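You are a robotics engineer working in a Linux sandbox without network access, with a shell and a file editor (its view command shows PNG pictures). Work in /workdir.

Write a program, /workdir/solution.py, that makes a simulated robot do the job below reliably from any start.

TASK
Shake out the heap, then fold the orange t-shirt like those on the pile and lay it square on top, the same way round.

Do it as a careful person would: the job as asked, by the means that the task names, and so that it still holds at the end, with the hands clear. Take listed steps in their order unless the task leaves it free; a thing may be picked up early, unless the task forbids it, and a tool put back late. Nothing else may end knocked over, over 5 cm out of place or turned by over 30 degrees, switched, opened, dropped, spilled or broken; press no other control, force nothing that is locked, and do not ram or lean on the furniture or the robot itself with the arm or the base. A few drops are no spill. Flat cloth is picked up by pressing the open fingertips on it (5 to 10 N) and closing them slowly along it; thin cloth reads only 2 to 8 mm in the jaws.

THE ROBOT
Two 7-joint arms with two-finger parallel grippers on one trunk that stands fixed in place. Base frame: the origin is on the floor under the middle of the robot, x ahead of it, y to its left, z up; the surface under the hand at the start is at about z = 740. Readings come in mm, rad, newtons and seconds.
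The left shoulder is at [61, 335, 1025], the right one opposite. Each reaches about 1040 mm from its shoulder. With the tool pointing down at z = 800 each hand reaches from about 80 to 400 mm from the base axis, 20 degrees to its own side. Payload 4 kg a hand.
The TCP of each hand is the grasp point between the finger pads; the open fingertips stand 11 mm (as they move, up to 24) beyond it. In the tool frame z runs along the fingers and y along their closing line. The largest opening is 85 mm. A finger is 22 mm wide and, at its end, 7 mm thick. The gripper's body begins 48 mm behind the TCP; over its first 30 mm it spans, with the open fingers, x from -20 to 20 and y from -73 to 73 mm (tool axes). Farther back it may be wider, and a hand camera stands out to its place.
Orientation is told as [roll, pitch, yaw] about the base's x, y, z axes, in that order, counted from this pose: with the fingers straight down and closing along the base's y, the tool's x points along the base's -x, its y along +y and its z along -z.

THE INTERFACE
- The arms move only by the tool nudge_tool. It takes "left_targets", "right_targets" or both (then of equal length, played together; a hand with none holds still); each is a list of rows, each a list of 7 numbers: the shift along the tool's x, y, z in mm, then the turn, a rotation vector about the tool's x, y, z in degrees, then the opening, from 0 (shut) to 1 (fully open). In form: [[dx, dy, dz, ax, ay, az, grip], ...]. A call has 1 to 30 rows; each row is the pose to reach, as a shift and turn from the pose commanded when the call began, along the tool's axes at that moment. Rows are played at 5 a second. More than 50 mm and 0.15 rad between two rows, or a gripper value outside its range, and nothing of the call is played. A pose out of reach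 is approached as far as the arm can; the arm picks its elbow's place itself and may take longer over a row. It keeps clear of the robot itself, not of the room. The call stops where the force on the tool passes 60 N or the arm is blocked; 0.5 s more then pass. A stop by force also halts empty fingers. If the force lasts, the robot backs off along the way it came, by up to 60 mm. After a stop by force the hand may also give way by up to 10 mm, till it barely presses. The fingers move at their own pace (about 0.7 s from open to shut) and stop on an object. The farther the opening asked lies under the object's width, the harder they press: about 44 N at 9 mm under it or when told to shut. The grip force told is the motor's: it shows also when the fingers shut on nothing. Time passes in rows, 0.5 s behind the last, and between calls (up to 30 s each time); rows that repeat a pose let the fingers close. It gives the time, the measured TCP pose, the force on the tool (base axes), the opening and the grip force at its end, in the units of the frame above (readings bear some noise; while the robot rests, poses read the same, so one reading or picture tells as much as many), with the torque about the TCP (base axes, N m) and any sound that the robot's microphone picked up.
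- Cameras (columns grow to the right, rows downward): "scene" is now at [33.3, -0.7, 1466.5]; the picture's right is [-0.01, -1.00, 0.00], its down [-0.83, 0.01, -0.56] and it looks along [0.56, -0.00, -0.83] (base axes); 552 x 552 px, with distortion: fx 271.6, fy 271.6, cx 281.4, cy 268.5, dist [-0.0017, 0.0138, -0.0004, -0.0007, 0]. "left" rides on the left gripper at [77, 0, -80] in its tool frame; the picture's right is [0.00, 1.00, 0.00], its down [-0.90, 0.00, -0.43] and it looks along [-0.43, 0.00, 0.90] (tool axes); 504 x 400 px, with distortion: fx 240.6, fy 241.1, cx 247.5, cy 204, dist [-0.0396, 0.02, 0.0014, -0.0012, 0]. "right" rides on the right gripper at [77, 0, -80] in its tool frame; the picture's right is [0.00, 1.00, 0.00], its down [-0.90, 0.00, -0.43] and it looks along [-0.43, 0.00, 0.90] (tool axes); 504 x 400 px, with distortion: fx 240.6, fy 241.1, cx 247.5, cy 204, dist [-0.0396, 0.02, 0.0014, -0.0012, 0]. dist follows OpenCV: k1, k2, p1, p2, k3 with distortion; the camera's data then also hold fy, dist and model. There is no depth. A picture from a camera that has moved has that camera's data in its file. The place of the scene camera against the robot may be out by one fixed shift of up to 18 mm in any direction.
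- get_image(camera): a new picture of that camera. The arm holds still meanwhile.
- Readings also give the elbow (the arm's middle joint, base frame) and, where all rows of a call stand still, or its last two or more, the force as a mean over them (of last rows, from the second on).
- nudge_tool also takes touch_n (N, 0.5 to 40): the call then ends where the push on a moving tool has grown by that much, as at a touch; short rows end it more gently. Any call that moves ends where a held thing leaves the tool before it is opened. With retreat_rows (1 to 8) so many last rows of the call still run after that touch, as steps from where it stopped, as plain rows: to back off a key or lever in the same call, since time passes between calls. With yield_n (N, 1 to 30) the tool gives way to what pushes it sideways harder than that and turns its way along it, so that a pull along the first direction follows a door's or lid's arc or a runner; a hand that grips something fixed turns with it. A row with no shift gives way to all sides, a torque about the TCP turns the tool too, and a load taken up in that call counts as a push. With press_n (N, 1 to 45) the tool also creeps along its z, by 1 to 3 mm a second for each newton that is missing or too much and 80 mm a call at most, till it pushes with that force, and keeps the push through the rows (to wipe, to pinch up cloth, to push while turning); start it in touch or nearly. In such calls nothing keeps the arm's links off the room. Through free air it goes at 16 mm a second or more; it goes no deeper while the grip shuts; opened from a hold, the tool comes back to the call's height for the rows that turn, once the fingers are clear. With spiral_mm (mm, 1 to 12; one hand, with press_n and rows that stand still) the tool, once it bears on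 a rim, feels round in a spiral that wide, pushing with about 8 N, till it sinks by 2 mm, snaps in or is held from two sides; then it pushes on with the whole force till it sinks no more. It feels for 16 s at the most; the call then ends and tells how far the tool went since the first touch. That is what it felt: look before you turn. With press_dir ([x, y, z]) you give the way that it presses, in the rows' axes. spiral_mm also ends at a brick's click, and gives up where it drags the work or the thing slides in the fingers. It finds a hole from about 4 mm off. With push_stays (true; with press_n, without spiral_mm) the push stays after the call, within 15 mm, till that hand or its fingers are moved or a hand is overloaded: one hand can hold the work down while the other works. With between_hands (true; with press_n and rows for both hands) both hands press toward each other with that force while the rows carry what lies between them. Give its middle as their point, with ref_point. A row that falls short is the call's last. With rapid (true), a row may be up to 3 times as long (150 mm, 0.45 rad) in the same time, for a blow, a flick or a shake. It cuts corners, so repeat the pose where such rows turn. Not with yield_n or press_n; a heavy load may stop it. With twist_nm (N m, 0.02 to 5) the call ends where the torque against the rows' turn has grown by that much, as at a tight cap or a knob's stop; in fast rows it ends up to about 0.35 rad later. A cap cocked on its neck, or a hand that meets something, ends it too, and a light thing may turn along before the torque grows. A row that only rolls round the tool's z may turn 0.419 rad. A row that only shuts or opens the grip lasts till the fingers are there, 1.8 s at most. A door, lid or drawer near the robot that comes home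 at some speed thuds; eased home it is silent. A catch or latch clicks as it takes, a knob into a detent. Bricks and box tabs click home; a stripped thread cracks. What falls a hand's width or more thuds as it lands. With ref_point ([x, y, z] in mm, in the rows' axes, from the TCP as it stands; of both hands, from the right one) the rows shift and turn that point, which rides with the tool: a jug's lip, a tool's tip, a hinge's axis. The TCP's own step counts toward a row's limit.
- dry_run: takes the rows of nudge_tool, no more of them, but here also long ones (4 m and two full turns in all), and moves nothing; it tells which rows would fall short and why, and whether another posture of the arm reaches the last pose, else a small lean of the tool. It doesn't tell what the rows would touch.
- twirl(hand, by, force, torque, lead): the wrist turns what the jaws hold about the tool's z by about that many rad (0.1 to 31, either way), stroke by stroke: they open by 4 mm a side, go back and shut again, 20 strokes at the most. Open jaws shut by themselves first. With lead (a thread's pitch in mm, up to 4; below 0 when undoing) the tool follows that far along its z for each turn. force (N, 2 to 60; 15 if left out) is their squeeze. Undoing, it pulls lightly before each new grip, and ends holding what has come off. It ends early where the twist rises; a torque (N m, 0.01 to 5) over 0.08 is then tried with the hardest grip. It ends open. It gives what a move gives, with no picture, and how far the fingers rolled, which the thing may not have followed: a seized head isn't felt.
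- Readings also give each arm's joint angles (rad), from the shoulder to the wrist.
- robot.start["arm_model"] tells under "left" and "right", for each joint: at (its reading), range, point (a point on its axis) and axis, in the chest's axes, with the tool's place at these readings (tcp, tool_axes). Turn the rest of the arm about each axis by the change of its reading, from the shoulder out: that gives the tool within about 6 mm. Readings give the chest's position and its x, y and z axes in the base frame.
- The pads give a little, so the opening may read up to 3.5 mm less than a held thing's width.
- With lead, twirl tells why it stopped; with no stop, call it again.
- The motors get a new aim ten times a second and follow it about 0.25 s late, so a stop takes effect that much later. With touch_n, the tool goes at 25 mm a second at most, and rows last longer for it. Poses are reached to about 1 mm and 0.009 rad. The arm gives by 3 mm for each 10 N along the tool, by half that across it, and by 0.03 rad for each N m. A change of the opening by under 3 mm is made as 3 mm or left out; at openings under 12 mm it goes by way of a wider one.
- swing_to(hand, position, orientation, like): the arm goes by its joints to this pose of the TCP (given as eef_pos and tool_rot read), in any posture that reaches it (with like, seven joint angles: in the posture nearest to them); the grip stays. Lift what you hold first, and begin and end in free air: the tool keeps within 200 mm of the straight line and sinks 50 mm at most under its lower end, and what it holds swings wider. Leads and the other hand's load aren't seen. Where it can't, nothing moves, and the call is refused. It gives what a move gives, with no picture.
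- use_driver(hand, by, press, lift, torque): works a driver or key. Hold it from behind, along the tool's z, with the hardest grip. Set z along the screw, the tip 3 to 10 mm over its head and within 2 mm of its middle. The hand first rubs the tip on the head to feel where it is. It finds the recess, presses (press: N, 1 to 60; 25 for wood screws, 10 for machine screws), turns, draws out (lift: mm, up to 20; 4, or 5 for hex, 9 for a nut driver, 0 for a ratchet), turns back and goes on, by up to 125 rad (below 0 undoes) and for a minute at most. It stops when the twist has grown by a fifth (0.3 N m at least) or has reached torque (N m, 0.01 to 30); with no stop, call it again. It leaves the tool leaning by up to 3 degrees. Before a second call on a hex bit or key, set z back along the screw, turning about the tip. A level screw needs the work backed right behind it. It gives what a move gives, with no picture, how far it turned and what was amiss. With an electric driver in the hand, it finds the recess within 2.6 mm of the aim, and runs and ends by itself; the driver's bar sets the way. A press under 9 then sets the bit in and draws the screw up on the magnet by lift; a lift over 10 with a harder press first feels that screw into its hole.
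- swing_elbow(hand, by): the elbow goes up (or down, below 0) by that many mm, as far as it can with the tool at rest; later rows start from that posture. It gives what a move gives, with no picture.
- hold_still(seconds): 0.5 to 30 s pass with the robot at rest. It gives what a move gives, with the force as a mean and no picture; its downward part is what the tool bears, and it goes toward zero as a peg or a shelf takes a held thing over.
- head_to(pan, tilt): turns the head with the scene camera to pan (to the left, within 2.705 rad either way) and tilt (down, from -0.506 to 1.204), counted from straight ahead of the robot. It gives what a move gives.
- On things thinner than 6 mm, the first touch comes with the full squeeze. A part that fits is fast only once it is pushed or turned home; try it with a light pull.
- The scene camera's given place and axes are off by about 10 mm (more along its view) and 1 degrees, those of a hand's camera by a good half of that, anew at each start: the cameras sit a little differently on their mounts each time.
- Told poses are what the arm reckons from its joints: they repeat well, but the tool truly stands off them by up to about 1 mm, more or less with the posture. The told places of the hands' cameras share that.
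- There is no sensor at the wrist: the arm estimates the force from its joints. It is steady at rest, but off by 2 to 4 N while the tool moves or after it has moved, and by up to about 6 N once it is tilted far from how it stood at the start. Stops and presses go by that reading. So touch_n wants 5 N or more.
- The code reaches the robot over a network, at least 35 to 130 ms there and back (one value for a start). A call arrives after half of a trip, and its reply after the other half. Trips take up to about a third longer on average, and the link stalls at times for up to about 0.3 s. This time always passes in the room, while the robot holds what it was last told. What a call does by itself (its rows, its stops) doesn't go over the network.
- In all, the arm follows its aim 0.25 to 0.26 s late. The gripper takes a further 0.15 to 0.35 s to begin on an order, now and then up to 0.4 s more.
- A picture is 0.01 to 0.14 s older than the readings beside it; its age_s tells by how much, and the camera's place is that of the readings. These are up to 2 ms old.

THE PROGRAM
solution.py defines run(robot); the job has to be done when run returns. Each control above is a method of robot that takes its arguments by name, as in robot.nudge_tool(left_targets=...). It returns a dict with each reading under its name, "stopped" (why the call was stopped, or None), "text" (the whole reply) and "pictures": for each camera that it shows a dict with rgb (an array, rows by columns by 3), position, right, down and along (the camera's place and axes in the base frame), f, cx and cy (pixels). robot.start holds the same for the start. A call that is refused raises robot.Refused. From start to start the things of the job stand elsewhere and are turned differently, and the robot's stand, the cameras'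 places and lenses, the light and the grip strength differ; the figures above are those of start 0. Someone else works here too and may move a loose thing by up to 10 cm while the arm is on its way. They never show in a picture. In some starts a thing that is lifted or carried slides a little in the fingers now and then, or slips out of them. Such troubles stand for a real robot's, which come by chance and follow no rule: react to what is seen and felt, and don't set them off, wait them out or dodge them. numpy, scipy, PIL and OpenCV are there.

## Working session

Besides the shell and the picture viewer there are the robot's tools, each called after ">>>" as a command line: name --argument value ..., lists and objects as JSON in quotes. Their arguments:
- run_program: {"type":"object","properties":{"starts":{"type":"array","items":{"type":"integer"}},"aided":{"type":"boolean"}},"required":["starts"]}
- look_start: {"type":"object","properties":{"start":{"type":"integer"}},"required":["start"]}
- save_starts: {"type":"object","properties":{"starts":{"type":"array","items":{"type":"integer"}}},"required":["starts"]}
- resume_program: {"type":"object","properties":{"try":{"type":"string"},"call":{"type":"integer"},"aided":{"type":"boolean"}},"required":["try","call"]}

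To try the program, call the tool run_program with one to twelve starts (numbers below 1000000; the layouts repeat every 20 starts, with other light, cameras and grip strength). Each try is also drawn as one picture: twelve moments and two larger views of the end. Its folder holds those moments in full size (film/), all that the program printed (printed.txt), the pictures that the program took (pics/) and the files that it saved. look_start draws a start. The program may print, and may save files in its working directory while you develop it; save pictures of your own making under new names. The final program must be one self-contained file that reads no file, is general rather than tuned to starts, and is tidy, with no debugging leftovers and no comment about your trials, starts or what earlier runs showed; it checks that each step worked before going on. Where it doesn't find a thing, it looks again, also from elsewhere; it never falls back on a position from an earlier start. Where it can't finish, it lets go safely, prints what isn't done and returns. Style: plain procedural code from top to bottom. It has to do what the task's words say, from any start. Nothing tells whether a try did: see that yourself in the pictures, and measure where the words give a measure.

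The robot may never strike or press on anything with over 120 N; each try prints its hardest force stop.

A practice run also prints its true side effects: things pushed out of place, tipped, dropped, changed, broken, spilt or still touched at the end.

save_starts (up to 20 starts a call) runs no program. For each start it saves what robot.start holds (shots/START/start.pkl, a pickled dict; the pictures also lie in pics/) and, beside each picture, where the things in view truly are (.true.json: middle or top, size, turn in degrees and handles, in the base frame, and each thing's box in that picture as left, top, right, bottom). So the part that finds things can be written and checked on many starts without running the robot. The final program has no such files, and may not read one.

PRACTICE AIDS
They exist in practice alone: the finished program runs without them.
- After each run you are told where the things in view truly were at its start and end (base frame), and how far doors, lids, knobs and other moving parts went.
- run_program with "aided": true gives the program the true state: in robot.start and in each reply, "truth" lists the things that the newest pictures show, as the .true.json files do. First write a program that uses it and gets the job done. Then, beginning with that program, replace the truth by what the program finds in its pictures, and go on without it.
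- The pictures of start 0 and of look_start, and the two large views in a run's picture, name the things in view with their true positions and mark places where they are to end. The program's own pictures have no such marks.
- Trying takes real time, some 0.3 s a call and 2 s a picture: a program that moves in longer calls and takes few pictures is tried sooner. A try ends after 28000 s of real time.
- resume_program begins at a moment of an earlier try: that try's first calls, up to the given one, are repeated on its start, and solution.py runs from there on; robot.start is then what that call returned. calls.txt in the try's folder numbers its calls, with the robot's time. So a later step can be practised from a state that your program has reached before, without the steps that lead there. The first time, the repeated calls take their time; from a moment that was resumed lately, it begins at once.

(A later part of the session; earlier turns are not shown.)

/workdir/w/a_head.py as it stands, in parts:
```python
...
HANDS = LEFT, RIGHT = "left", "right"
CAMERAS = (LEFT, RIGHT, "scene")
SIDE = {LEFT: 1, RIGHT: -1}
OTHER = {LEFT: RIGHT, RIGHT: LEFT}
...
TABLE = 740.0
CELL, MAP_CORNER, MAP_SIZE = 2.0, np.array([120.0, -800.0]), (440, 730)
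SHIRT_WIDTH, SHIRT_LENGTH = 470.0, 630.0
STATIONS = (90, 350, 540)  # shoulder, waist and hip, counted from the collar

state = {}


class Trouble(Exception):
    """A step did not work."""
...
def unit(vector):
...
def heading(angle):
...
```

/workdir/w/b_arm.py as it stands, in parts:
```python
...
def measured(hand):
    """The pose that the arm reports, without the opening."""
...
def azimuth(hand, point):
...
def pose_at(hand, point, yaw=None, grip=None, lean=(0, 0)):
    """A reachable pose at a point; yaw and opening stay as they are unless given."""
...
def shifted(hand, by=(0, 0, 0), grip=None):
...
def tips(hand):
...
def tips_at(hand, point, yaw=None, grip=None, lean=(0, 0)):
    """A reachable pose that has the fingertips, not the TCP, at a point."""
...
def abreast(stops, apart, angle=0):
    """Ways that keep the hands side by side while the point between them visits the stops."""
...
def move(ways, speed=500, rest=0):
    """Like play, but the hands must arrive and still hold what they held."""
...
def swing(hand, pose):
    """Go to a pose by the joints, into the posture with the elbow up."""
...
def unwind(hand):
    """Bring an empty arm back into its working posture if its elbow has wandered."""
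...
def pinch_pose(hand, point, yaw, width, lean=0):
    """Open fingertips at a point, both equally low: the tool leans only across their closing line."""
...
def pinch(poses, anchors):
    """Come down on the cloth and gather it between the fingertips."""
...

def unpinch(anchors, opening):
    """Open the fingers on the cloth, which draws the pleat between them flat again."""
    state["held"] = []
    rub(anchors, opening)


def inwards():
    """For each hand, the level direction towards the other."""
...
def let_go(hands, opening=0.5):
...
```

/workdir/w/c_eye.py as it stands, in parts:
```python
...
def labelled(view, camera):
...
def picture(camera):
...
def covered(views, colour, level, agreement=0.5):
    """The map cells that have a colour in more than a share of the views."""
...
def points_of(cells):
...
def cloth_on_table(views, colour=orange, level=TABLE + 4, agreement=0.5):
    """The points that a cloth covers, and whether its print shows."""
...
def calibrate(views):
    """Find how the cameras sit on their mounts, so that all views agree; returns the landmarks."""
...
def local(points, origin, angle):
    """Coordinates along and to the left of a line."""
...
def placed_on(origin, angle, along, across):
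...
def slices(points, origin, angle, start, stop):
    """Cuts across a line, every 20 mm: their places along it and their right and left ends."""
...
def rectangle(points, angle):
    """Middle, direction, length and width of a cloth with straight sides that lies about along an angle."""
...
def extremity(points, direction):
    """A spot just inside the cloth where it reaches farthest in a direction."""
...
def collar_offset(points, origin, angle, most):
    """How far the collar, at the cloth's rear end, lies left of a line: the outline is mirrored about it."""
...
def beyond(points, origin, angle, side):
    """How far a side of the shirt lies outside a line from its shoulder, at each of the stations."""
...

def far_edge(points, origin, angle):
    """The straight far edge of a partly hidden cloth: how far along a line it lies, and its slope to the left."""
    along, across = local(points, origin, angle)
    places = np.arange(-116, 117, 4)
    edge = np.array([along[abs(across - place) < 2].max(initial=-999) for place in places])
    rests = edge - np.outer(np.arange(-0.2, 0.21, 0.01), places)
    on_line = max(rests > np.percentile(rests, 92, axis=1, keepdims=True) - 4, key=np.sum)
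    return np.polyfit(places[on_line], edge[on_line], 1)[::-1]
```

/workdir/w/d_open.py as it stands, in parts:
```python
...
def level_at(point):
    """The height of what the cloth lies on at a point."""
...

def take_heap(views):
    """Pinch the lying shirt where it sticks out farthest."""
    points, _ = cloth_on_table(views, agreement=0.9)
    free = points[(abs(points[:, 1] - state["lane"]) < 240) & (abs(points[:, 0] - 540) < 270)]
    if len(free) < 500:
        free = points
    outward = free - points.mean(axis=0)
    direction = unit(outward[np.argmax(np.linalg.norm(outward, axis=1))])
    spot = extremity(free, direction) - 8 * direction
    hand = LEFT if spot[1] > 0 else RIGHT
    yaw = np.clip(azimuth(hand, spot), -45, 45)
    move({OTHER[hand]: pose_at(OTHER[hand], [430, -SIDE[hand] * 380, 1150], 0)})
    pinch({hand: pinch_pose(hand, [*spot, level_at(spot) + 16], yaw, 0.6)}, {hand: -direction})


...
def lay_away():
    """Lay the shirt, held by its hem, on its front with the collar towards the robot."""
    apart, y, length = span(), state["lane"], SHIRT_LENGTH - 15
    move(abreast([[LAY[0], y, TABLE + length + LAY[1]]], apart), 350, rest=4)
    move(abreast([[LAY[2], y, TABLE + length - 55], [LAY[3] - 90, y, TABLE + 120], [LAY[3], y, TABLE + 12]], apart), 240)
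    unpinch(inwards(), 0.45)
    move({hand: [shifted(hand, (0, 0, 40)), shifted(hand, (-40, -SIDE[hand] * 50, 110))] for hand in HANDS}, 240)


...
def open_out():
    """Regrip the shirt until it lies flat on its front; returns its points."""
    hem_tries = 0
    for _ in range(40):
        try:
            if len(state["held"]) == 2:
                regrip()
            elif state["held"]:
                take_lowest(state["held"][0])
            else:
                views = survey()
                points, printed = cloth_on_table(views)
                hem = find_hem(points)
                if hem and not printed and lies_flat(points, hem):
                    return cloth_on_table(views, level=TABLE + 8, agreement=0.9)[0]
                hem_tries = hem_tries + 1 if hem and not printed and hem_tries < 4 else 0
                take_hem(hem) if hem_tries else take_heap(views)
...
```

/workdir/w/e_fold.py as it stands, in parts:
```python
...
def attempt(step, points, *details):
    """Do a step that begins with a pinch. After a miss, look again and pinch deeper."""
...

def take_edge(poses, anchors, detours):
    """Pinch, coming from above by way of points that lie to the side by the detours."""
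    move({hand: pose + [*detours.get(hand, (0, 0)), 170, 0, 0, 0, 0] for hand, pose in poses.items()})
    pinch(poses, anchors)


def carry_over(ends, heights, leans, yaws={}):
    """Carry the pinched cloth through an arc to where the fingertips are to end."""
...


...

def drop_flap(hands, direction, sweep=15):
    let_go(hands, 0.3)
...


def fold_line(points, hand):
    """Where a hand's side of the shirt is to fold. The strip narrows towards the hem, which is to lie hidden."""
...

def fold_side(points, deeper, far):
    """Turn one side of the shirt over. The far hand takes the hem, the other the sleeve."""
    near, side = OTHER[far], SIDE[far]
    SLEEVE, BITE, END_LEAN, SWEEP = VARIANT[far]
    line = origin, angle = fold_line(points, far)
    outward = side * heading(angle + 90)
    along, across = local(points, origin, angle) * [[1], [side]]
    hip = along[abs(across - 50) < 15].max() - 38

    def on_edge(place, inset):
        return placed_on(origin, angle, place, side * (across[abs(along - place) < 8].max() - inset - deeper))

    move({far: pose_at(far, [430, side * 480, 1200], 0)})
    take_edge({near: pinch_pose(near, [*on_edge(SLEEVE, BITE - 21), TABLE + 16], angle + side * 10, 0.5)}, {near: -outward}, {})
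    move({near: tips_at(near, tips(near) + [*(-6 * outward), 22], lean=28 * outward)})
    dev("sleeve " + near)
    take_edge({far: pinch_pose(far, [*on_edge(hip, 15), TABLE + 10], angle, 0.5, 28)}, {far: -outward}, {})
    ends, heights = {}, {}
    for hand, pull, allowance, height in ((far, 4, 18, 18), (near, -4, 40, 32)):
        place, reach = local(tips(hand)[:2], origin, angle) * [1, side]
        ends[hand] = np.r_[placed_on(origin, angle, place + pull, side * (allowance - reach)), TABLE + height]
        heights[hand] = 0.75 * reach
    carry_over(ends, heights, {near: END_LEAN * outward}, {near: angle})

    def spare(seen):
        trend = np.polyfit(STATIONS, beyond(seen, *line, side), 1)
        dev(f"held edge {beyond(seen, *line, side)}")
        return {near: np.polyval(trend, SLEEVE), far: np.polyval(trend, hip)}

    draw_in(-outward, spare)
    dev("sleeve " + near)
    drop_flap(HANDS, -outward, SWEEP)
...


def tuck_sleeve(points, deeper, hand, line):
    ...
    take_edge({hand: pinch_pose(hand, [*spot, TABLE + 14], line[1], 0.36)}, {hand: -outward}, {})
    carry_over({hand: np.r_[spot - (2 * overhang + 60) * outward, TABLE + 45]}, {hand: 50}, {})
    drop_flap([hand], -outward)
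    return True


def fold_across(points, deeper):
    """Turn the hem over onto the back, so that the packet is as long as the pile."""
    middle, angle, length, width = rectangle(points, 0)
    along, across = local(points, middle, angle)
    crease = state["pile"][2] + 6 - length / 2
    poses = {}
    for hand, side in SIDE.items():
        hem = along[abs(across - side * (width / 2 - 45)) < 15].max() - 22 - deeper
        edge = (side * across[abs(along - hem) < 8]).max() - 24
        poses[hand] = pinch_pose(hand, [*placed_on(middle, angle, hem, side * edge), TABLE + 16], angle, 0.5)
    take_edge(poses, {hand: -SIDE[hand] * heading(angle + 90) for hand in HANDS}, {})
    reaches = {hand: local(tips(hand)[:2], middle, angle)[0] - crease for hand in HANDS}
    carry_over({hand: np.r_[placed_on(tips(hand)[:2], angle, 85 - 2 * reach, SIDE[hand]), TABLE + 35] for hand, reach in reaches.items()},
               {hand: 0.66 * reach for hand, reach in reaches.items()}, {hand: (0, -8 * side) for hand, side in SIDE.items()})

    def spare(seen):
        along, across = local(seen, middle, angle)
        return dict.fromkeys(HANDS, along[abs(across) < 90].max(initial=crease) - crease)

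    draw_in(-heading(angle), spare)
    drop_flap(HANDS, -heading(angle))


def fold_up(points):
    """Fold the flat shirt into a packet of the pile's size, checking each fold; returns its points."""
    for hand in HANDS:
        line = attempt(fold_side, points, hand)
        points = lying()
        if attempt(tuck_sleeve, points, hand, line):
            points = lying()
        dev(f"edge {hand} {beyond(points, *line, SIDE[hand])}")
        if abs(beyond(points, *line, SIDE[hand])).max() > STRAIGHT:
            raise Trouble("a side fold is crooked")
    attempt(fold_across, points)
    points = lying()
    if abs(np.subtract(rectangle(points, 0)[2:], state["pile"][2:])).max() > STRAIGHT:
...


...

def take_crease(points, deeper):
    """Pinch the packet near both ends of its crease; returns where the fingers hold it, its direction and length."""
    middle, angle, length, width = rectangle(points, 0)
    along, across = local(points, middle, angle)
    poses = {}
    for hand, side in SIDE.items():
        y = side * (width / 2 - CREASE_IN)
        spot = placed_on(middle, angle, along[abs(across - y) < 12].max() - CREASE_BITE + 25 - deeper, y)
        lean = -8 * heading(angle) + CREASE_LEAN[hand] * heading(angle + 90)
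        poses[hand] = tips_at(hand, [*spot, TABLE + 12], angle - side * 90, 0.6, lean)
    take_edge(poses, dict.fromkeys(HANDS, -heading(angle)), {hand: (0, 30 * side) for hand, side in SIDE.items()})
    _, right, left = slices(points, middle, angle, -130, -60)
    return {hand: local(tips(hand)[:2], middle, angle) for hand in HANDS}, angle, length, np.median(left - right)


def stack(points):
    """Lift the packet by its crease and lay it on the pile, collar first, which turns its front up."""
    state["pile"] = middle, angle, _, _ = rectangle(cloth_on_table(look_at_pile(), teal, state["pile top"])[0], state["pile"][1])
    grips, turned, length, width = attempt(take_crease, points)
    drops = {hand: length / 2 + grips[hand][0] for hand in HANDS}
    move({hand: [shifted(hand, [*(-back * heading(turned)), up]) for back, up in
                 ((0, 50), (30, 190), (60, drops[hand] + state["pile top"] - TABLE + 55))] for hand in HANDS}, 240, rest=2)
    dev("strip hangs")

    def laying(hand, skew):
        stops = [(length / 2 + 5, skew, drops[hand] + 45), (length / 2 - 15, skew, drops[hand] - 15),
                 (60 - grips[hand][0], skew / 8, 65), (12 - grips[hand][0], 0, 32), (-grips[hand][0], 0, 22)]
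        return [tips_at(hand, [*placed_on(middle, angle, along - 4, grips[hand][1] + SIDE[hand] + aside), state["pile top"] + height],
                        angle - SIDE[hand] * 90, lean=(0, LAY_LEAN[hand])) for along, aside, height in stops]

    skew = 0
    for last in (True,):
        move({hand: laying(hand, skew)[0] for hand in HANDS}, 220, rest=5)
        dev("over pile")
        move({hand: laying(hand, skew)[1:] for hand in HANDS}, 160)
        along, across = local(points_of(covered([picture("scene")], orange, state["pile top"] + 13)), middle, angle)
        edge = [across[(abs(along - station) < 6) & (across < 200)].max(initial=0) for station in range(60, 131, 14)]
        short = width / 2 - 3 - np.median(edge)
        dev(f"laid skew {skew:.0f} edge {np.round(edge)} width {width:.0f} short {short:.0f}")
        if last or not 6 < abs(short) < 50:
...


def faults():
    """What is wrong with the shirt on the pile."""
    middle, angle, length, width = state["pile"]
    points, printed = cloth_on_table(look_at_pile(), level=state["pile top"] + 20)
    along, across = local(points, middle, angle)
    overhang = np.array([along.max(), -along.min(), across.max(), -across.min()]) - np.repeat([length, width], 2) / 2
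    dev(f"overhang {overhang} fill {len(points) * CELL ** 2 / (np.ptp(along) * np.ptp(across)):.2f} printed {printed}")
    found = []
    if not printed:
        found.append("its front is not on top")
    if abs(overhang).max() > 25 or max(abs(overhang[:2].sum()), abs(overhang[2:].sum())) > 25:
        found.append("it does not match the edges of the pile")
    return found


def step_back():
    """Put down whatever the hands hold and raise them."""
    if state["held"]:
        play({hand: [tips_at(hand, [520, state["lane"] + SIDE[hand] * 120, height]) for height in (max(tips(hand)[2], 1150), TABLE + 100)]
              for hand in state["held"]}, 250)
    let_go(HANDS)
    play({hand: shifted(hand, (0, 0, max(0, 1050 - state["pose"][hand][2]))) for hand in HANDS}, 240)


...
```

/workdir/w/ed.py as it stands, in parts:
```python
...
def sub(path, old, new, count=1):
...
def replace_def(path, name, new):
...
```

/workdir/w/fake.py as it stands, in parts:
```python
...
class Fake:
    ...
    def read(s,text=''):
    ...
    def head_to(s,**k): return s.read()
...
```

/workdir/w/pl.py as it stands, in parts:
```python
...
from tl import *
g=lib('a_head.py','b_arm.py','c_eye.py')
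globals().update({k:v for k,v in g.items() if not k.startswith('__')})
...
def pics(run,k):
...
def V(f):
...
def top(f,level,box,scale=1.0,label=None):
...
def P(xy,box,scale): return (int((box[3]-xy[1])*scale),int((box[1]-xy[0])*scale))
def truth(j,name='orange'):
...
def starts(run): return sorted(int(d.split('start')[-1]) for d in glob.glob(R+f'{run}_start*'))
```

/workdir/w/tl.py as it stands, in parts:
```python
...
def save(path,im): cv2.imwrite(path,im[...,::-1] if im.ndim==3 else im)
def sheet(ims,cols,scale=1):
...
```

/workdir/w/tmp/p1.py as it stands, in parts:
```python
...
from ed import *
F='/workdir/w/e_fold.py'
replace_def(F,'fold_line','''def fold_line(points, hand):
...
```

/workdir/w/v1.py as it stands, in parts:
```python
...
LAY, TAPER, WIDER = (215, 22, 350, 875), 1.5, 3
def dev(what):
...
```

View /workdir/w/tmp/o.png

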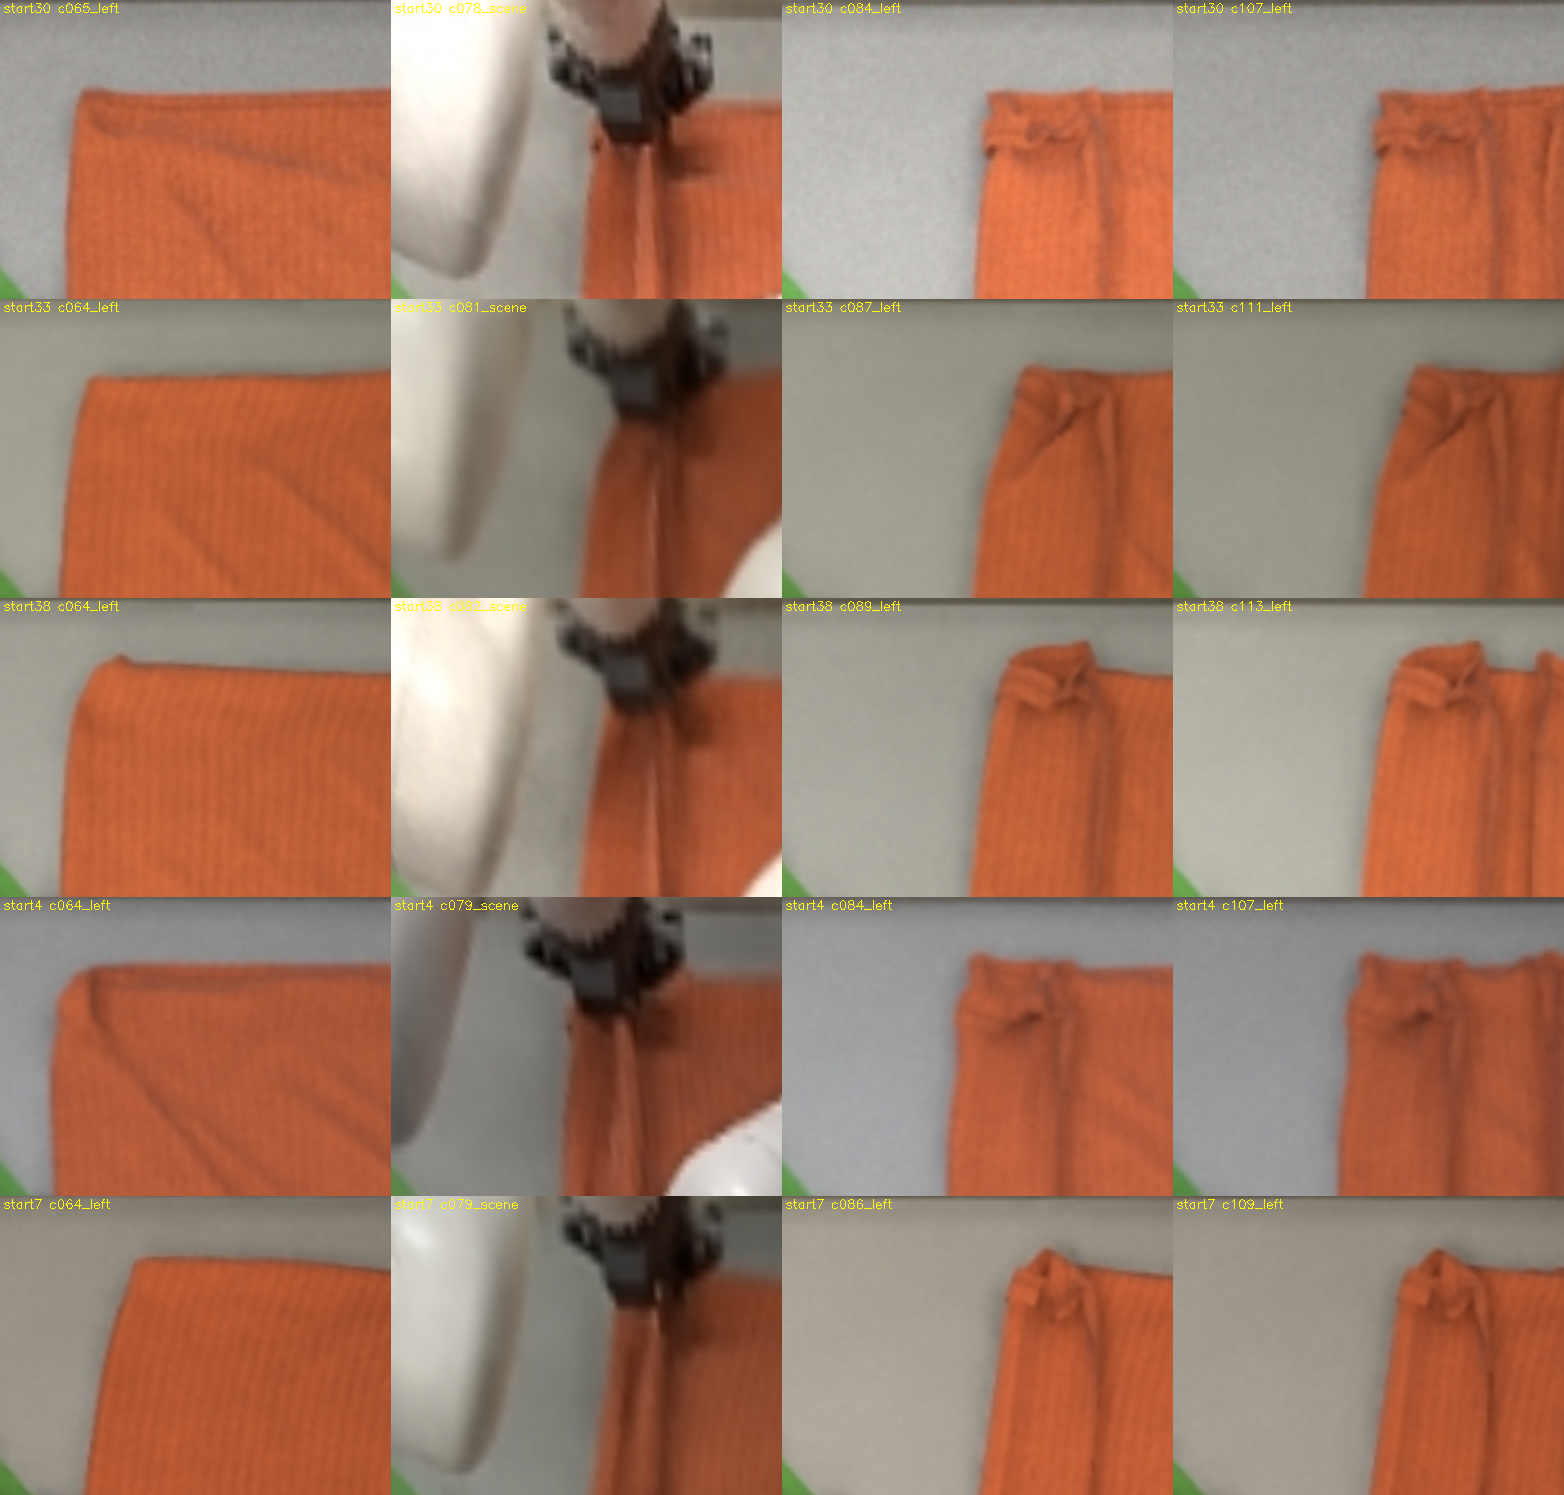

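```bash
cd /workdir/w; cat > tmp/r13.py <<'E'
import sys,re; sys.path.insert(0,'/workdir/w')
from pl import *
ims=[]
for a in sys.argv[1:]:
    run,k=a.split(':')
    A=pics(run,k)
    I=[i for i,(f,j) in enumerate(A) if j['who'][-2:]==['fold_across','draw_in']]
    box=(200,690,-100,290)
    ims+=[top(A[I[0]][0],754,box,0.82),top(A[I[-1]+1][0],756,box,0.82)]
    j=A[I[-1]][1]
    for h in HANDS: cv2.circle(ims[-1],P(j['tips'][h],box,0.82),3,(0,0,255),-1)
save('/workdir/w/tmp/o.png',sheet(ims,4))
E
python tmp/r13.py 012:26 012:29 012:28 012:39 011:10 012:37 012:23 012:33; grep -A14 -m1 "take_edge<fold_across\|fold_across |" ../runs/012_start26/log.txt | sed -e 's/ J\[.*//' | cut -c1-200
```

```text
#114 [214.4|3370] fold_across |l [886, 168, 952, 27, -5, -9] F[2, -1, 2] o42.4 g0 |r [885, -19, 951, 34, 12, 20] F[0, 0, 1] o42.4 g0 rows 6
  > pinch({left: [886.  168.1 780.3  26.6  -4.9  -9.8   0.5], right: [884.5 -17.4 780.   33.7  12.7  20.2   0.5]}, {left: [ 0. -1.], right: [-0.  1.]})
#115 [217.1|3382] pinch<fold_across |l [886, 167, 780, 27, -5, -10] F[0, -1, 1] o42.4 g0 |r [885, -18, 779, 34, 13, 20] F[1, 0, 2] o42.4 g0 rows 5
#116 [220.2|3446] pinch<fold_across |l [884, 145, 770, 27, -5, -10] F[-1, -1, 8] o6.8 g17 |r [880, 3, 770, 34, 12, 20] F[2, 0, 5] o3.2 g21 rows 10
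#117 [224.8|3581] fold_across |l [357, 149, 790, 0, -8, -10] F[1, -3, 0] o6.8 g16 |r [360, -1, 793, 0, 8, 20] F[0, 0, 5] o2.8 g20 rows 20
#118 [224.8|3587] draw_in<fold_across shot scene own [[383, 124, 788], [347, 51, 790], [379, -41, 755], [333, 127, 747]] neck [248.0, 68.0, 742.0] open 0.26 top 790.0
  DEV spare {'left': np.float64(14.514849754114184), 'right': np.float64(14.514849754114184)}
#119 [226.2|3629] draw_in<fold_across |l [331, 148, 791, 0, -8, -10] F[0, -1, 0] o6.8 g16 |r [334, 0, 793, 0, 8, 20] F[0, -1, 1] o2.8 g20 rows 3
#120 [226.2|3634] draw_in<fold_across shot scene own [[359, 125, 790], [321, 51, 788], [369, -40, 755], [312, 124, 748]] neck [234.0, 60.0, 742.0] open 0.26 top 790.0
  DEV spare {'left': np.float64(0.0), 'right': np.float64(0.0)}
#121 [227.8|3676] let_go<fold_across |l [330, 149, 791, 0, -8, -10] F[0, -2, 0] o25.6 g0 |r [334, 0, 793, 0, 8, 20] F[0, -1, 1] o25.6 g0 rows 1
#122 [229.2|3707] fold_across |l [316, 149, 881, 0, -8, -10] F[0, -2, -1] o25.6 g0 |r [318, -1, 883, 0, 8, 20] F[-1, 0, 1] o25.6 g0 rows 3
#123 [231.4|3718] survey |l [479, 218, 1280, 25, 0, 0] F[0, -2, 0] o0.0 g36 |r [480, -80, 1280, 25, 0, 0] F[-1, 1, 2] o0.0 g36 rows 7
#124 [231.4|3719] survey shot left own [[343, 118, 802], [311, 52, 786], [370, -42, 755], [313, 123, 749]] neck [234.0, 60.0, 742.0] open 0.26 top 802.0
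#125 [231.4|3720] survey shot right own [[343, 118, 802], [311, 52, 786], [370, -42, 755], [313, 123, 749]] neck [234.0, 60.0, 742.0] open 0.26 top 802.0
```

View /workdir/w/tmp/o.png

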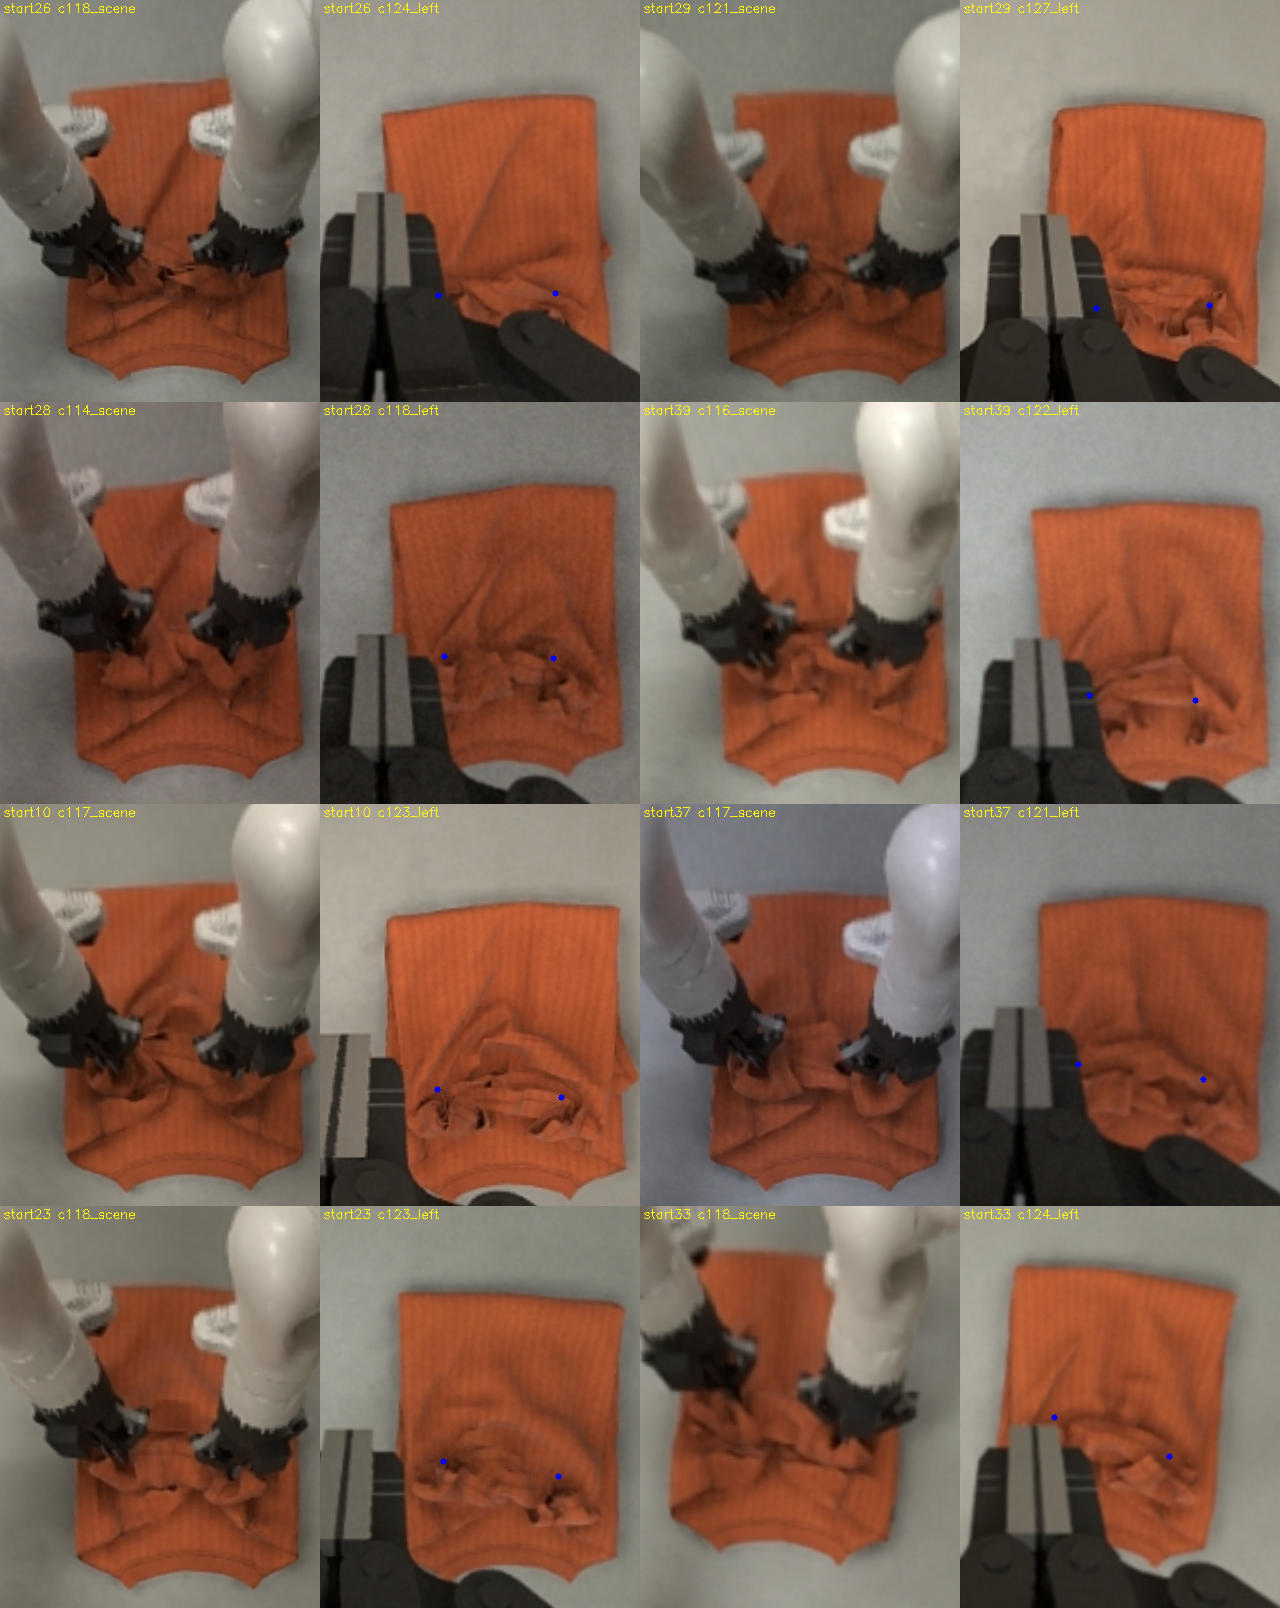

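```bash
cd /workdir/w; mkdir -p old/012; cp *.py old/012/; cat > tmp/r14.py <<'E'
import sys,re; sys.path.insert(0,'/workdir/w')
from pl import *
def co(points, origin, angle, most, R):
    along, across = local(points, origin, angle)
    places, reach = np.arange(-140, 141, 2), np.arange(2, R, 4)
    outline = [along[abs(across - place) < 3].min(initial=along.min() + 60) for place in places]
    def lopsided(offset):
        gap = np.interp(offset + reach, places, outline) - np.interp(offset - reach, places, outline)
        return abs(gap - reach * (gap @ reach) / (reach @ reach)).mean()
    return min(range(-most, most + 1, 2), key=lopsided)
for run in sys.argv[1:]:
  for k in starts(run):
    A=pics(run,k)
    F=[(f,j) for f,j in A if j['who'][-2:]==['faults','look_at_pile']]
    if not F: continue
    pts,pr=cloth_on_table([V(F[0][0])],level=797); m,a,l,w=rectangle(pts,0)
    al,ac=local(pts,m,a)
    tp=[ac[s*ac>20][al[s*ac>20]>al[s*ac>20].max()-4].mean() for s in (1,-1)]
    print(run,k,'truth',round(local(np.array(truth(F[0][1])['neck'][:2]),m,a)[1]),[-co(pts,m,a+180,30,R_) for R_ in (84,92,100,112)],'tips',round(np.mean(tp)),round(tp[0]-tp[1]))
E
python tmp/r14.py 010 011 012
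```

```text
010 0 truth 14 [12, 12, 10, 2] tips 13 141
010 4 truth 0 [-2, -4, -4, -4] tips -10 118
010 8 truth 22 [18, 18, 18, 18] tips 18 135
010 9 truth 3 [8, 8, 8, 8] tips 2 130
010 12 truth 18 [16, 18, 16, 16] tips 16 128
010 13 truth 0 [4, 4, 4, 4] tips 4 139
010 14 truth 20 [14, 14, 14, 14] tips 12 127
010 15 truth 1 [6, 6, 6, 8] tips 6 135
010 16 truth 13 [12, 14, 14, 14] tips 11 141
010 17 truth 9 [12, 12, 12, 12] tips 15 134
010 18 truth 18 [20, 20, 20, 20] tips 18 144
010 19 truth 14 [12, 14, 14, 10] tips 13 136
011 1 truth 11 [10, 10, 18, 18] tips -2 115
011 2 truth 14 [18, 20, 20, 20] tips 17 136
011 3 truth 2 [2, 4, 4, 4] tips 5 142
011 4 truth 5 [4, 4, 6, 6] tips 7 140
011 5 truth -13 [-2, -2, 14, 14] tips 5 99
011 6 truth -11 [-10, -10, -10, -8] tips -6 137
011 7 truth 13 [18, 18, 20, 20] tips 4 104
011 10 truth -1 [0, 2, 2, 2] tips 2 124
011 11 truth 9 [10, 10, 10, 10] tips 10 134
011 12 truth -4 [-2, -2, -2, -2] tips 0 142
011 15 truth -5 [-2, -2, -2, -2] tips -2 141
011 17 truth 8 [10, 10, 10, 10] tips 11 146
012 20 truth 8 [10, 6, 8, 6] tips 7 152
012 23 truth -14 [-14, -14, -14, -16] tips -13 147
012 26 truth -12 [-8, -8, -8, -8] tips -3 131
012 28 truth 14 [10, 12, 12, 12] tips 11 150
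012 29 truth -3 [-2, -2, -2, -2] tips -7 136
012 30 truth -8 [8, 2, -2, -2] tips 2 138
012 33 truth -2 [2, 0, 0, 0] tips 1 147
012 34 truth -4 [-2, -2, -4, -4] tips -5 148
012 37 truth 9 [8, 8, 8, 8] tips 5 134
012 38 truth -6 [-6, -6, -6, -6] tips -6 141
012 39 truth 2 [4, 4, 0, 0] tips 6 126
```

```bash
cd /workdir/w; python - <<'E'
from ed import *
# ---- head
sub('a_head.py','''STATIONS = (90, 350, 540)  # shoulder, waist and hip, counted from the collar
''','''STATIONS = (90, 350, 540)  # shoulder, waist and hip, counted from the collar
SLEEVE = 170  # where a sleeve is pinched, counted from the collar
WIDER, TAPER = 12, 1.5  # the folded strip's width over the pile's at the collar, and how its sides converge
CROOKED = 24  # by how much a fold may miss its place
LAST_ROUND, LAST_REGRIP = 880, 1100  # seconds after which no new attempt or grip is begun
''')
# ---- eye
replace_def('c_eye.py','far_edge','')
s=open('c_eye.py').read().rstrip('\n')+'\n'; open('c_eye.py','w').write(s)
# ---- open
replace_def('d_open.py','wake_up','''
def wake_up():
    """Bring the arms into their working posture, calibrate the cameras and find the pile."""
    robot = state["robot"]
    views = [labelled(robot.start["pictures"][hand], hand) for hand in HANDS]
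    robot.head_to(pan=0, tilt=0.78)
    swing(LEFT, pose_at(LEFT, [430, 400, 1220], 0))
    swing(RIGHT, pose_at(RIGHT, [430, -300, 1220], 0))
    for left, right, yaw in ((400, 100, 0), (-120, -420, 0), (470, -470, 90)):
        move({hand: pose_at(hand, [420, y, 1220], -SIDE[hand] * yaw, 0) for hand, y in zip(HANDS, (left, right))}, rest=1)
        views += [picture(hand) for hand in HANDS]
    marks = calibrate(views + [picture("scene")])
    state["pile top"] = TABLE + 38
    state["pile"] = middle, _, _, width = find_pile(PILE_SEARCH[0])
    on_pile = marks[np.linalg.norm(marks[:, :2] - middle, axis=1) < 0.4 * width, 2]
    if len(on_pile) > 2:
        state["pile top"] = np.median(on_pile)
    state["lane"] = np.clip(middle[1] + 470, 68, 85)
''')
replace_def('d_open.py','look_at_pile','''
def look_down(spot):
    """A picture from right above a spot on the right half of the table."""
    move({LEFT: [shifted(LEFT, (0, 0, 60)), pose_at(LEFT, [450, 250, 1150], 0)],
          RIGHT: [shifted(RIGHT, (0, 0, 60)), pose_at(RIGHT, [spot[0] - 85, spot[1], 1290], 0, 0, (14, 0))]}, rest=1)
    return [picture(RIGHT)]


def find_pile(guess):
    """The pile's rectangle as seen from right above it. If it is not at the guess, look along the table."""
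    for spot in (guess, *PILE_SEARCH):
        try:
            for _ in range(3):
                pile = rectangle(cloth_on_table(look_down(spot), teal, state["pile top"])[0], 0)
                if np.linalg.norm(pile[0] - spot) < 45:
                    return pile
                spot = pile[0]
        except Trouble as trouble:
            print("While looking for the pile:", trouble)
    raise Trouble("the pile was not found")
''')
sub('a_head.py','''SHIRT_WIDTH, SHIRT_LENGTH''','''PILE_SEARCH = ((460, -470), (650, -350), (460, -150))
SHIRT_WIDTH, SHIRT_LENGTH''')
replace_def('d_open.py','survey','''
def survey(aside=0):
    """Pictures of the table's middle, or of a part beside it, with the empty hands raised."""
    move({hand: [shifted(hand, (0, 0, 30)), shifted(hand, (0, 0, 90)),
                 pose_at(hand, [480, state["lane"] + aside + SIDE[hand] * 150, 1280], 0, 0, (25, 0))] for hand in HANDS}, 600, rest=1)
    for hand in HANDS:
        unwind(hand)
    return [picture(camera) for camera in CAMERAS]


def find_shirt():
    """Pictures that show the shirt: from the middle if it lies there, else from either side."""
    for aside in (0, -350, 200):
        views = survey(aside)
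        if covered(views, orange, TABLE + 8, 0.9).sum() * CELL ** 2 > 15000:
            return views
    raise Trouble("the shirt was not found")
''')
replace_def('d_open.py','take_heap','''
def take_off_pile():
    """Pinch the shirt well inside the pile's edges and lift it clear."""
    middle, angle, _, _ = state["pile"]
    points, _ = cloth_on_table(look_down(middle), level=state["pile top"] + 20)
    direction = heading(angle + 45)
    spot = extremity(points, direction) - 35 * direction
    take_edge({RIGHT: pinch_pose(RIGHT, [*spot, state["pile top"] + 20], angle, 0.5)}, {RIGHT: -direction}, {})
    move({RIGHT: shifted(RIGHT, (-60, 0, 500))}, 300)


def take_heap(views):
    """Pinch the lying shirt where it sticks out farthest."""
    points, _ = cloth_on_table(views, agreement=0.9)
    free = points[(abs(points[:, 1] - state["lane"]) < 240) & (abs(points[:, 0] - 540) < 270)]
    if len(free) < 500:
        if level_at(points.mean(axis=0)) > TABLE:
            return take_off_pile()
        free = points
    outward = free - points.mean(axis=0)
    direction = unit(outward[np.argmax(np.linalg.norm(outward, axis=1))])
    spot = extremity(free, direction) - 8 * direction
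    hand = LEFT if spot[1] > 0 else RIGHT
    yaw = np.clip(azimuth(hand, spot), -45, 45)
    move({OTHER[hand]: pose_at(OTHER[hand], [430, -SIDE[hand] * 380, 1150], 0)})
    pinch({hand: pinch_pose(hand, [*spot, level_at(spot) + 16], yaw, 0.6)}, {hand: -direction})
''')
sub('d_open.py','''    move(abreast([[LAY[0], y, TABLE + length + LAY[1]]], apart), 350, rest=4)
    move(abreast([[LAY[2], y, TABLE + length - 55], [LAY[3] - 90, y, TABLE + 120], [LAY[3], y, TABLE + 12]], apart), 240)''',
'''    move(abreast([[215, y, TABLE + length + 22]], apart), 350, rest=4)
    move(abreast([[350, y, TABLE + length - 55], [785, y, TABLE + 120], [875, y, TABLE + 12]], apart), 240)''')
sub('d_open.py','    for _ in range(40):\n','    while state["reading"]["time_s"] < LAST_REGRIP:\n')
sub('d_open.py','                views = survey()\n','                views = find_shirt()\n')
# ---- arm
sub('b_arm.py','def unpinch(','''def take_edge(poses, anchors, detours):
    """Pinch, coming from above by way of points that lie to the side by the detours."""
    move({hand: pose + [*detours.get(hand, (0, 0)), 170, 0, 0, 0, 0] for hand, pose in poses.items()})
    pinch(poses, anchors)


def unpinch(''')
# ---- fold
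replace_def('e_fold.py','take_edge','')
replace_def('e_fold.py','carry_over','''
def carry_over(hand, end, height, yaw, lean):
    """The way that carries pinched cloth through an arc to where the fingertips are to end."""
    start, now = tips(hand), state["pose"][hand]
    return [tips_at(hand, start + (end - start) * (1 - np.cos(np.pi * share)) / 2 + [0, 0, height * np.sin(np.pi * share)],
                    now[5] + (yaw - now[5]) * share, lean=now[3:5] + (lean - now[3:5]) * share) for share in (0.2, 0.4, 0.6, 0.8, 1)]
''')
replace_def('e_fold.py','draw_in','''
def draw_in(direction, cameras, spare):
    """Draw the held flap on until the cameras show that its fold has nothing to spare for either hand."""
    for _ in range(3):
        left_over = spare(points_of(covered([picture(camera) for camera in cameras], orange, TABLE + 14)))
        if max(left_over.values()) < 4:
            return
        move({hand: shifted(hand, np.clip(1.8 * more, 0, 45) * direction) for hand, more in left_over.items()}, 120, rest=1)
''')
replace_def('e_fold.py','fold_side','''
def fold_side(points, deeper, far):
    """Turn one side of the shirt over. The far hand takes the hem, the other the sleeve."""
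    near, side = OTHER[far], SIDE[far]
    line = origin, angle = fold_line(points, far)
    outward = side * heading(angle + 90)
    along, across = local(points, origin, angle) * [[1], [side]]
    hip = along[abs(across - 50) < 15].max() - 38

    def on_edge(place, inset):
        return placed_on(origin, angle, place, side * (across[abs(along - place) < 8].max() - inset - deeper))

    def turning(hand, pull, allowance, height, yaw, lean):
        place, reach = local(tips(hand)[:2], origin, angle) * [1, side]
        end = np.r_[placed_on(origin, angle, place + pull, side * (allowance - reach)), TABLE + height]
        return carry_over(hand, end, 0.75 * reach, yaw, lean)

    def spare(seen):
        trend = np.polyfit(STATIONS, beyond(seen, *line, side), 1)
        return {near: np.polyval(trend, SLEEVE), far: np.polyval(trend, hip)}

    move({far: pose_at(far, [430, side * 480, 1200], 0)})
    take_edge({near: pinch_pose(near, [*on_edge(SLEEVE, 3), TABLE + 16], angle + side * 10, 0.5)}, {near: -outward}, {})
    move({near: tips_at(near, tips(near) + [*(-6 * outward), 22], lean=28 * outward)})
    take_edge({far: pinch_pose(far, [*on_edge(hip, 15), TABLE + 10], angle, 0.5, 28)}, {far: -outward}, {})
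    move({far: turning(far, 4, 18, 18, state["pose"][far][5], state["pose"][far][3:5]),
          near: turning(near, -4, 40, 32, angle, 28 * outward)}, 210)
    draw_in(np.r_[-outward, 0], ["scene"], spare)
    drop_flap(HANDS, -35 * outward)
    return line
''')
replace_def('e_fold.py','drop_flap','''
def drop_flap(hands, sweep):
    """Let go and rise, with a level sweep that lays the pinched end over."""
    let_go(hands, 0.3)
    move({hand: [shifted(hand, [*sweep, height]) for height in (10, 90)] for hand in hands}, 240)
''')
sub('e_fold.py','''    carry_over({hand: np.r_[spot - (2 * overhang + 60) * outward, TABLE + 45]}, {hand: 50}, {})
    drop_flap([hand], -outward)''','''    end, now = np.r_[spot - (2 * overhang + 60) * outward, TABLE + 45], state["pose"][hand]
    move({hand: carry_over(hand, end, 50, now[5], now[3:5])}, 210)
    drop_flap([hand], -15 * outward)''')
replace_def('e_fold.py','fold_across','''
def fold_across(points, deeper):
    """Turn the hem over onto the back, so that the packet is as long as the pile."""
    middle, angle, length, width = rectangle(points, 0)
    ahead = heading(angle)
    crease = middle + (state["pile"][2] + 8 - length / 2) * ahead
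    along, across = local(points, crease, angle)
    poses = {}
    for hand, side in SIDE.items():
        hem = along[abs(across - side * (width / 2 - 55)) < 15].max() - 26
        edge = (side * across[abs(along - hem) < 8]).max() - 14 - deeper
        poses[hand] = pinch_pose(hand, [*placed_on(crease, angle, hem, side * edge), TABLE + 16], angle, 0.5)
    take_edge(poses, inwards(), {})

    def turning(hand):
        reach, aside = local(tips(hand)[:2], crease, angle)
        return [tips_at(hand, [*placed_on(crease, angle, forward * (reach - 16), aside + SIDE[hand]), TABLE + up * (reach - 16)],
                        lean=22 * ahead + [0, -8 * SIDE[hand]])
                for forward, up in ((0.8, 0.35), (0.38, 0.68), (-0.1, 0.8), (-0.55, 0.45))]

    def spare(seen):
        along, across = local(seen, crease, angle)
        edges = {hand: np.mean([along[abs(across - side * place) < 4].max(initial=-12) for place in (40, 65, 90, 105)])
                 for hand, side in SIDE.items()}
        return {hand: edge - min(0, *edges.values()) for hand, edge in edges.items()}

    def lowering(hand):
        drop = tips(hand)[2] - TABLE - 58
        return tips_at(hand, tips(hand) - [*((drop - 12) * ahead), drop], lean=(0, -8 * SIDE[hand]))

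    move({hand: turning(hand) for hand in HANDS}, 210, rest=1)
    draw_in(np.r_[-0.4 * ahead, 0.6], HANDS, spare)
    move({hand: lowering(hand) for hand in HANDS}, 160)
    drop_flap(HANDS, -15 * ahead)
''')
sub('e_fold.py','''        dev(f"edge {hand} {beyond(points, *line, SIDE[hand])}")\n''','')
s=open('e_fold.py').read().replace('STRAIGHT','CROOKED'); open('e_fold.py','w').write(s)
replace_def('e_fold.py','take_crease','''
def take_crease(points, deeper):
    """Pinch the packet near both ends of its crease; returns where the fingers hold it, its direction and length."""
    middle, angle, length, width = rectangle(points, 0)
    along, across = local(points, middle, angle)
    poses = {}
    for hand, side in SIDE.items():
        y = side * (width / 2 - CREASE_IN)
        spot = placed_on(middle, angle, along[abs(across - y) < 12].max() - 10 - deeper, y)
        lean = -8 * heading(angle) + CREASE_LEAN[hand] * heading(angle + 90)
        poses[hand] = tips_at(hand, [*spot, TABLE + 12], angle - side * 90, 0.6, lean)
    take_edge(poses, dict.fromkeys(HANDS, -heading(angle)), {hand: (0, 30 * side) for hand, side in SIDE.items()})
    return {hand: local(tips(hand)[:2], middle, angle) for hand in HANDS}, angle, length
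''')
replace_def('e_fold.py','stack','''
def stack(points):
    """Lift the packet by its crease and lay it on the pile, collar first, which turns its front up."""
    state["pile"] = middle, angle, _, _ = find_pile(state["pile"][0])
    grips, turned, length = attempt(take_crease, points)

    def lifting(hand):
        height = length / 2 + grips[hand][0] + state["pile top"] - TABLE + 55
        return [shifted(hand, [*(-back * heading(turned)), up]) for back, up in ((0, 50), (30, 190), (60, height))]

    def laying(hand):
        reach, across = grips[hand] + [0, SIDE[hand]]
        drop = length / 2 + reach
        stops = [(length / 2, 8, drop + 45), (length / 2 - 20, 8, drop - 15), (55 - reach, 3, 65), (7 - reach, 2, 32), (-5 - reach, 2, 22)]
        return [tips_at(hand, [*placed_on(middle, angle, along, across + aside), state["pile top"] + height],
                        angle - SIDE[hand] * 90, lean=(0, LAY_LEAN[hand])) for along, aside, height in stops]

    move({hand: lifting(hand) for hand in HANDS}, 240, rest=2)
    move({hand: laying(hand)[0] for hand in HANDS}, 220, rest=5)
    move({hand: laying(hand)[1:] for hand in HANDS}, 160)
    let_go(HANDS, 0.3)
    back = -30 * heading(angle)
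    move({hand: [shifted(hand, [*back, 2]), shifted(hand, [*back, 45]), shifted(hand, (70, 0, 110))] for hand in HANDS}, 150)
''')
replace_def('e_fold.py','faults','''
def faults():
    """What is wrong with the shirt on the pile."""
    pile_middle, pile_angle, *pile_size = state["pile"]
    views = look_down(pile_middle)
    points, printed = cloth_on_table(views, level=state["pile top"] + 20)
    middle, angle, _, _ = rectangle(points, pile_angle)
    placing = local(points, pile_middle, pile_angle)
    overhang = np.array([placing.max(axis=1), -placing.min(axis=1)]) - np.divide(pile_size, 2)
    excess = overhang.sum(axis=0)
    along, across = local(points, middle, angle)
    _, right, left = slices(points, middle, angle, along.min() + 30, along.max() - 45)
    below = local(points_of(covered(views, teal, state["pile top"])), pile_middle, pile_angle)
    checks = {
        "its front is not on top": not printed,
        "its collar is not in the middle": abs(collar_offset(points, middle, angle + 180, 30)) > 20,
        "it is not the size of the pile": excess.max() > 25 or excess.min() < -10,
        "it does not lie square on the pile": abs(overhang).max() > 22 or abs(angle - pile_angle) > 5,
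        "a part of it sticks out": max(across.max() - np.median(left), np.median(right) - across.min()) > 15,
        "the pile has moved": (abs(below.T) > np.divide(pile_size, 2) + 12).any(axis=1).sum() > 100,
    }
    return [fault for fault, found in checks.items() if found]
''')
replace_def('e_fold.py','run','''
def do_job():
    """Fold and stack the shirt, starting over while the result is amiss and there is time."""
    wake_up()
    while True:
        try:
            stack(fold_up(open_out()))
            amiss = "; ".join(faults())
        except Trouble as trouble:
            amiss = str(trouble)
        if not amiss:
            return
        if state["reading"]["time_s"] > LAST_ROUND:
            raise Trouble(amiss)
        print("Starting over:", amiss)


def run(robot):
    state.update(robot=robot, reading=robot.start, pose={}, held=[], mount={camera: np.zeros(6) for camera in CAMERAS})
    for hand in HANDS:
        state["pose"][hand] = np.r_[measured(hand), 1]
    try:
        do_job()
        print("The shirt is folded and lies on the pile.")
    except (Trouble, robot.Refused) as trouble:
        print("Not done:", trouble)
        step_back()
''')
E
cat tmp/f7.py; cat tmp/fake.py 2>/dev/null | head -80
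```

```text
import sys,os; sys.path.insert(0,'/workdir/w'); os.chdir('/workdir/w/tmp')
import numpy as np,json,glob
from fake import Fake
from tl import view
run,k=sys.argv[1],int(sys.argv[2])
G={}; exec(open('/workdir/solution.py').read(),G); state=G['state']
A=[(f,json.load(open(f[:-4]+'.json'))) for f in sorted(glob.glob(f'/workdir/runs/{run}_start{k}/c*.png'))]
H=[i for i,(f,j) in enumerate(A) if 'hold_up' in j['who']][-1]
S=[view(f) for f,j in A[H:] if j['who'][-1:]==['survey']]
PL=[view(f) for f,j in A[H:] if j['who'][-1:]==['look_at_pile']]
r=Fake(k); G['vary'](r); spy=G['Spy'](r)
state.update(robot=spy,reading=r.start,pose={},held=[],mount={c:np.array(x) for c,x in S[0]['mount'].items()})
for h in G['HANDS']: state['pose'][h]=np.r_[G['measured'](h),1]
G['swing']('left',G['pose_at']('left',[430,400,1220],0)); G['swing']('right',G['pose_at']('right',[430,-300,1220],0))
state['pile top']=779; state['pile']=G['rectangle'](G['cloth_on_table'](PL[:1],G['teal'],779)[0],0) if PL else (np.array([450.,-450]),0,352,274); state['lane']=75
n=[0]; sv=G['survey']; lp=G['look_at_pile']
def survey():
    sv(); n[0]+=3; return S[n[0]-3:n[0]]
def look():
    lp(); return [PL.pop(0)]
G['survey']=survey; G['look_at_pile']=look
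pic=G['picture']; G['picture']=lambda c: S[min(n[0]+2,len(S)-1)] if c=='scene' else pic(c)
G['STRAIGHT']=99
G['stack'](G['fold_up'](G['lying']())); print(G['faults']())
```

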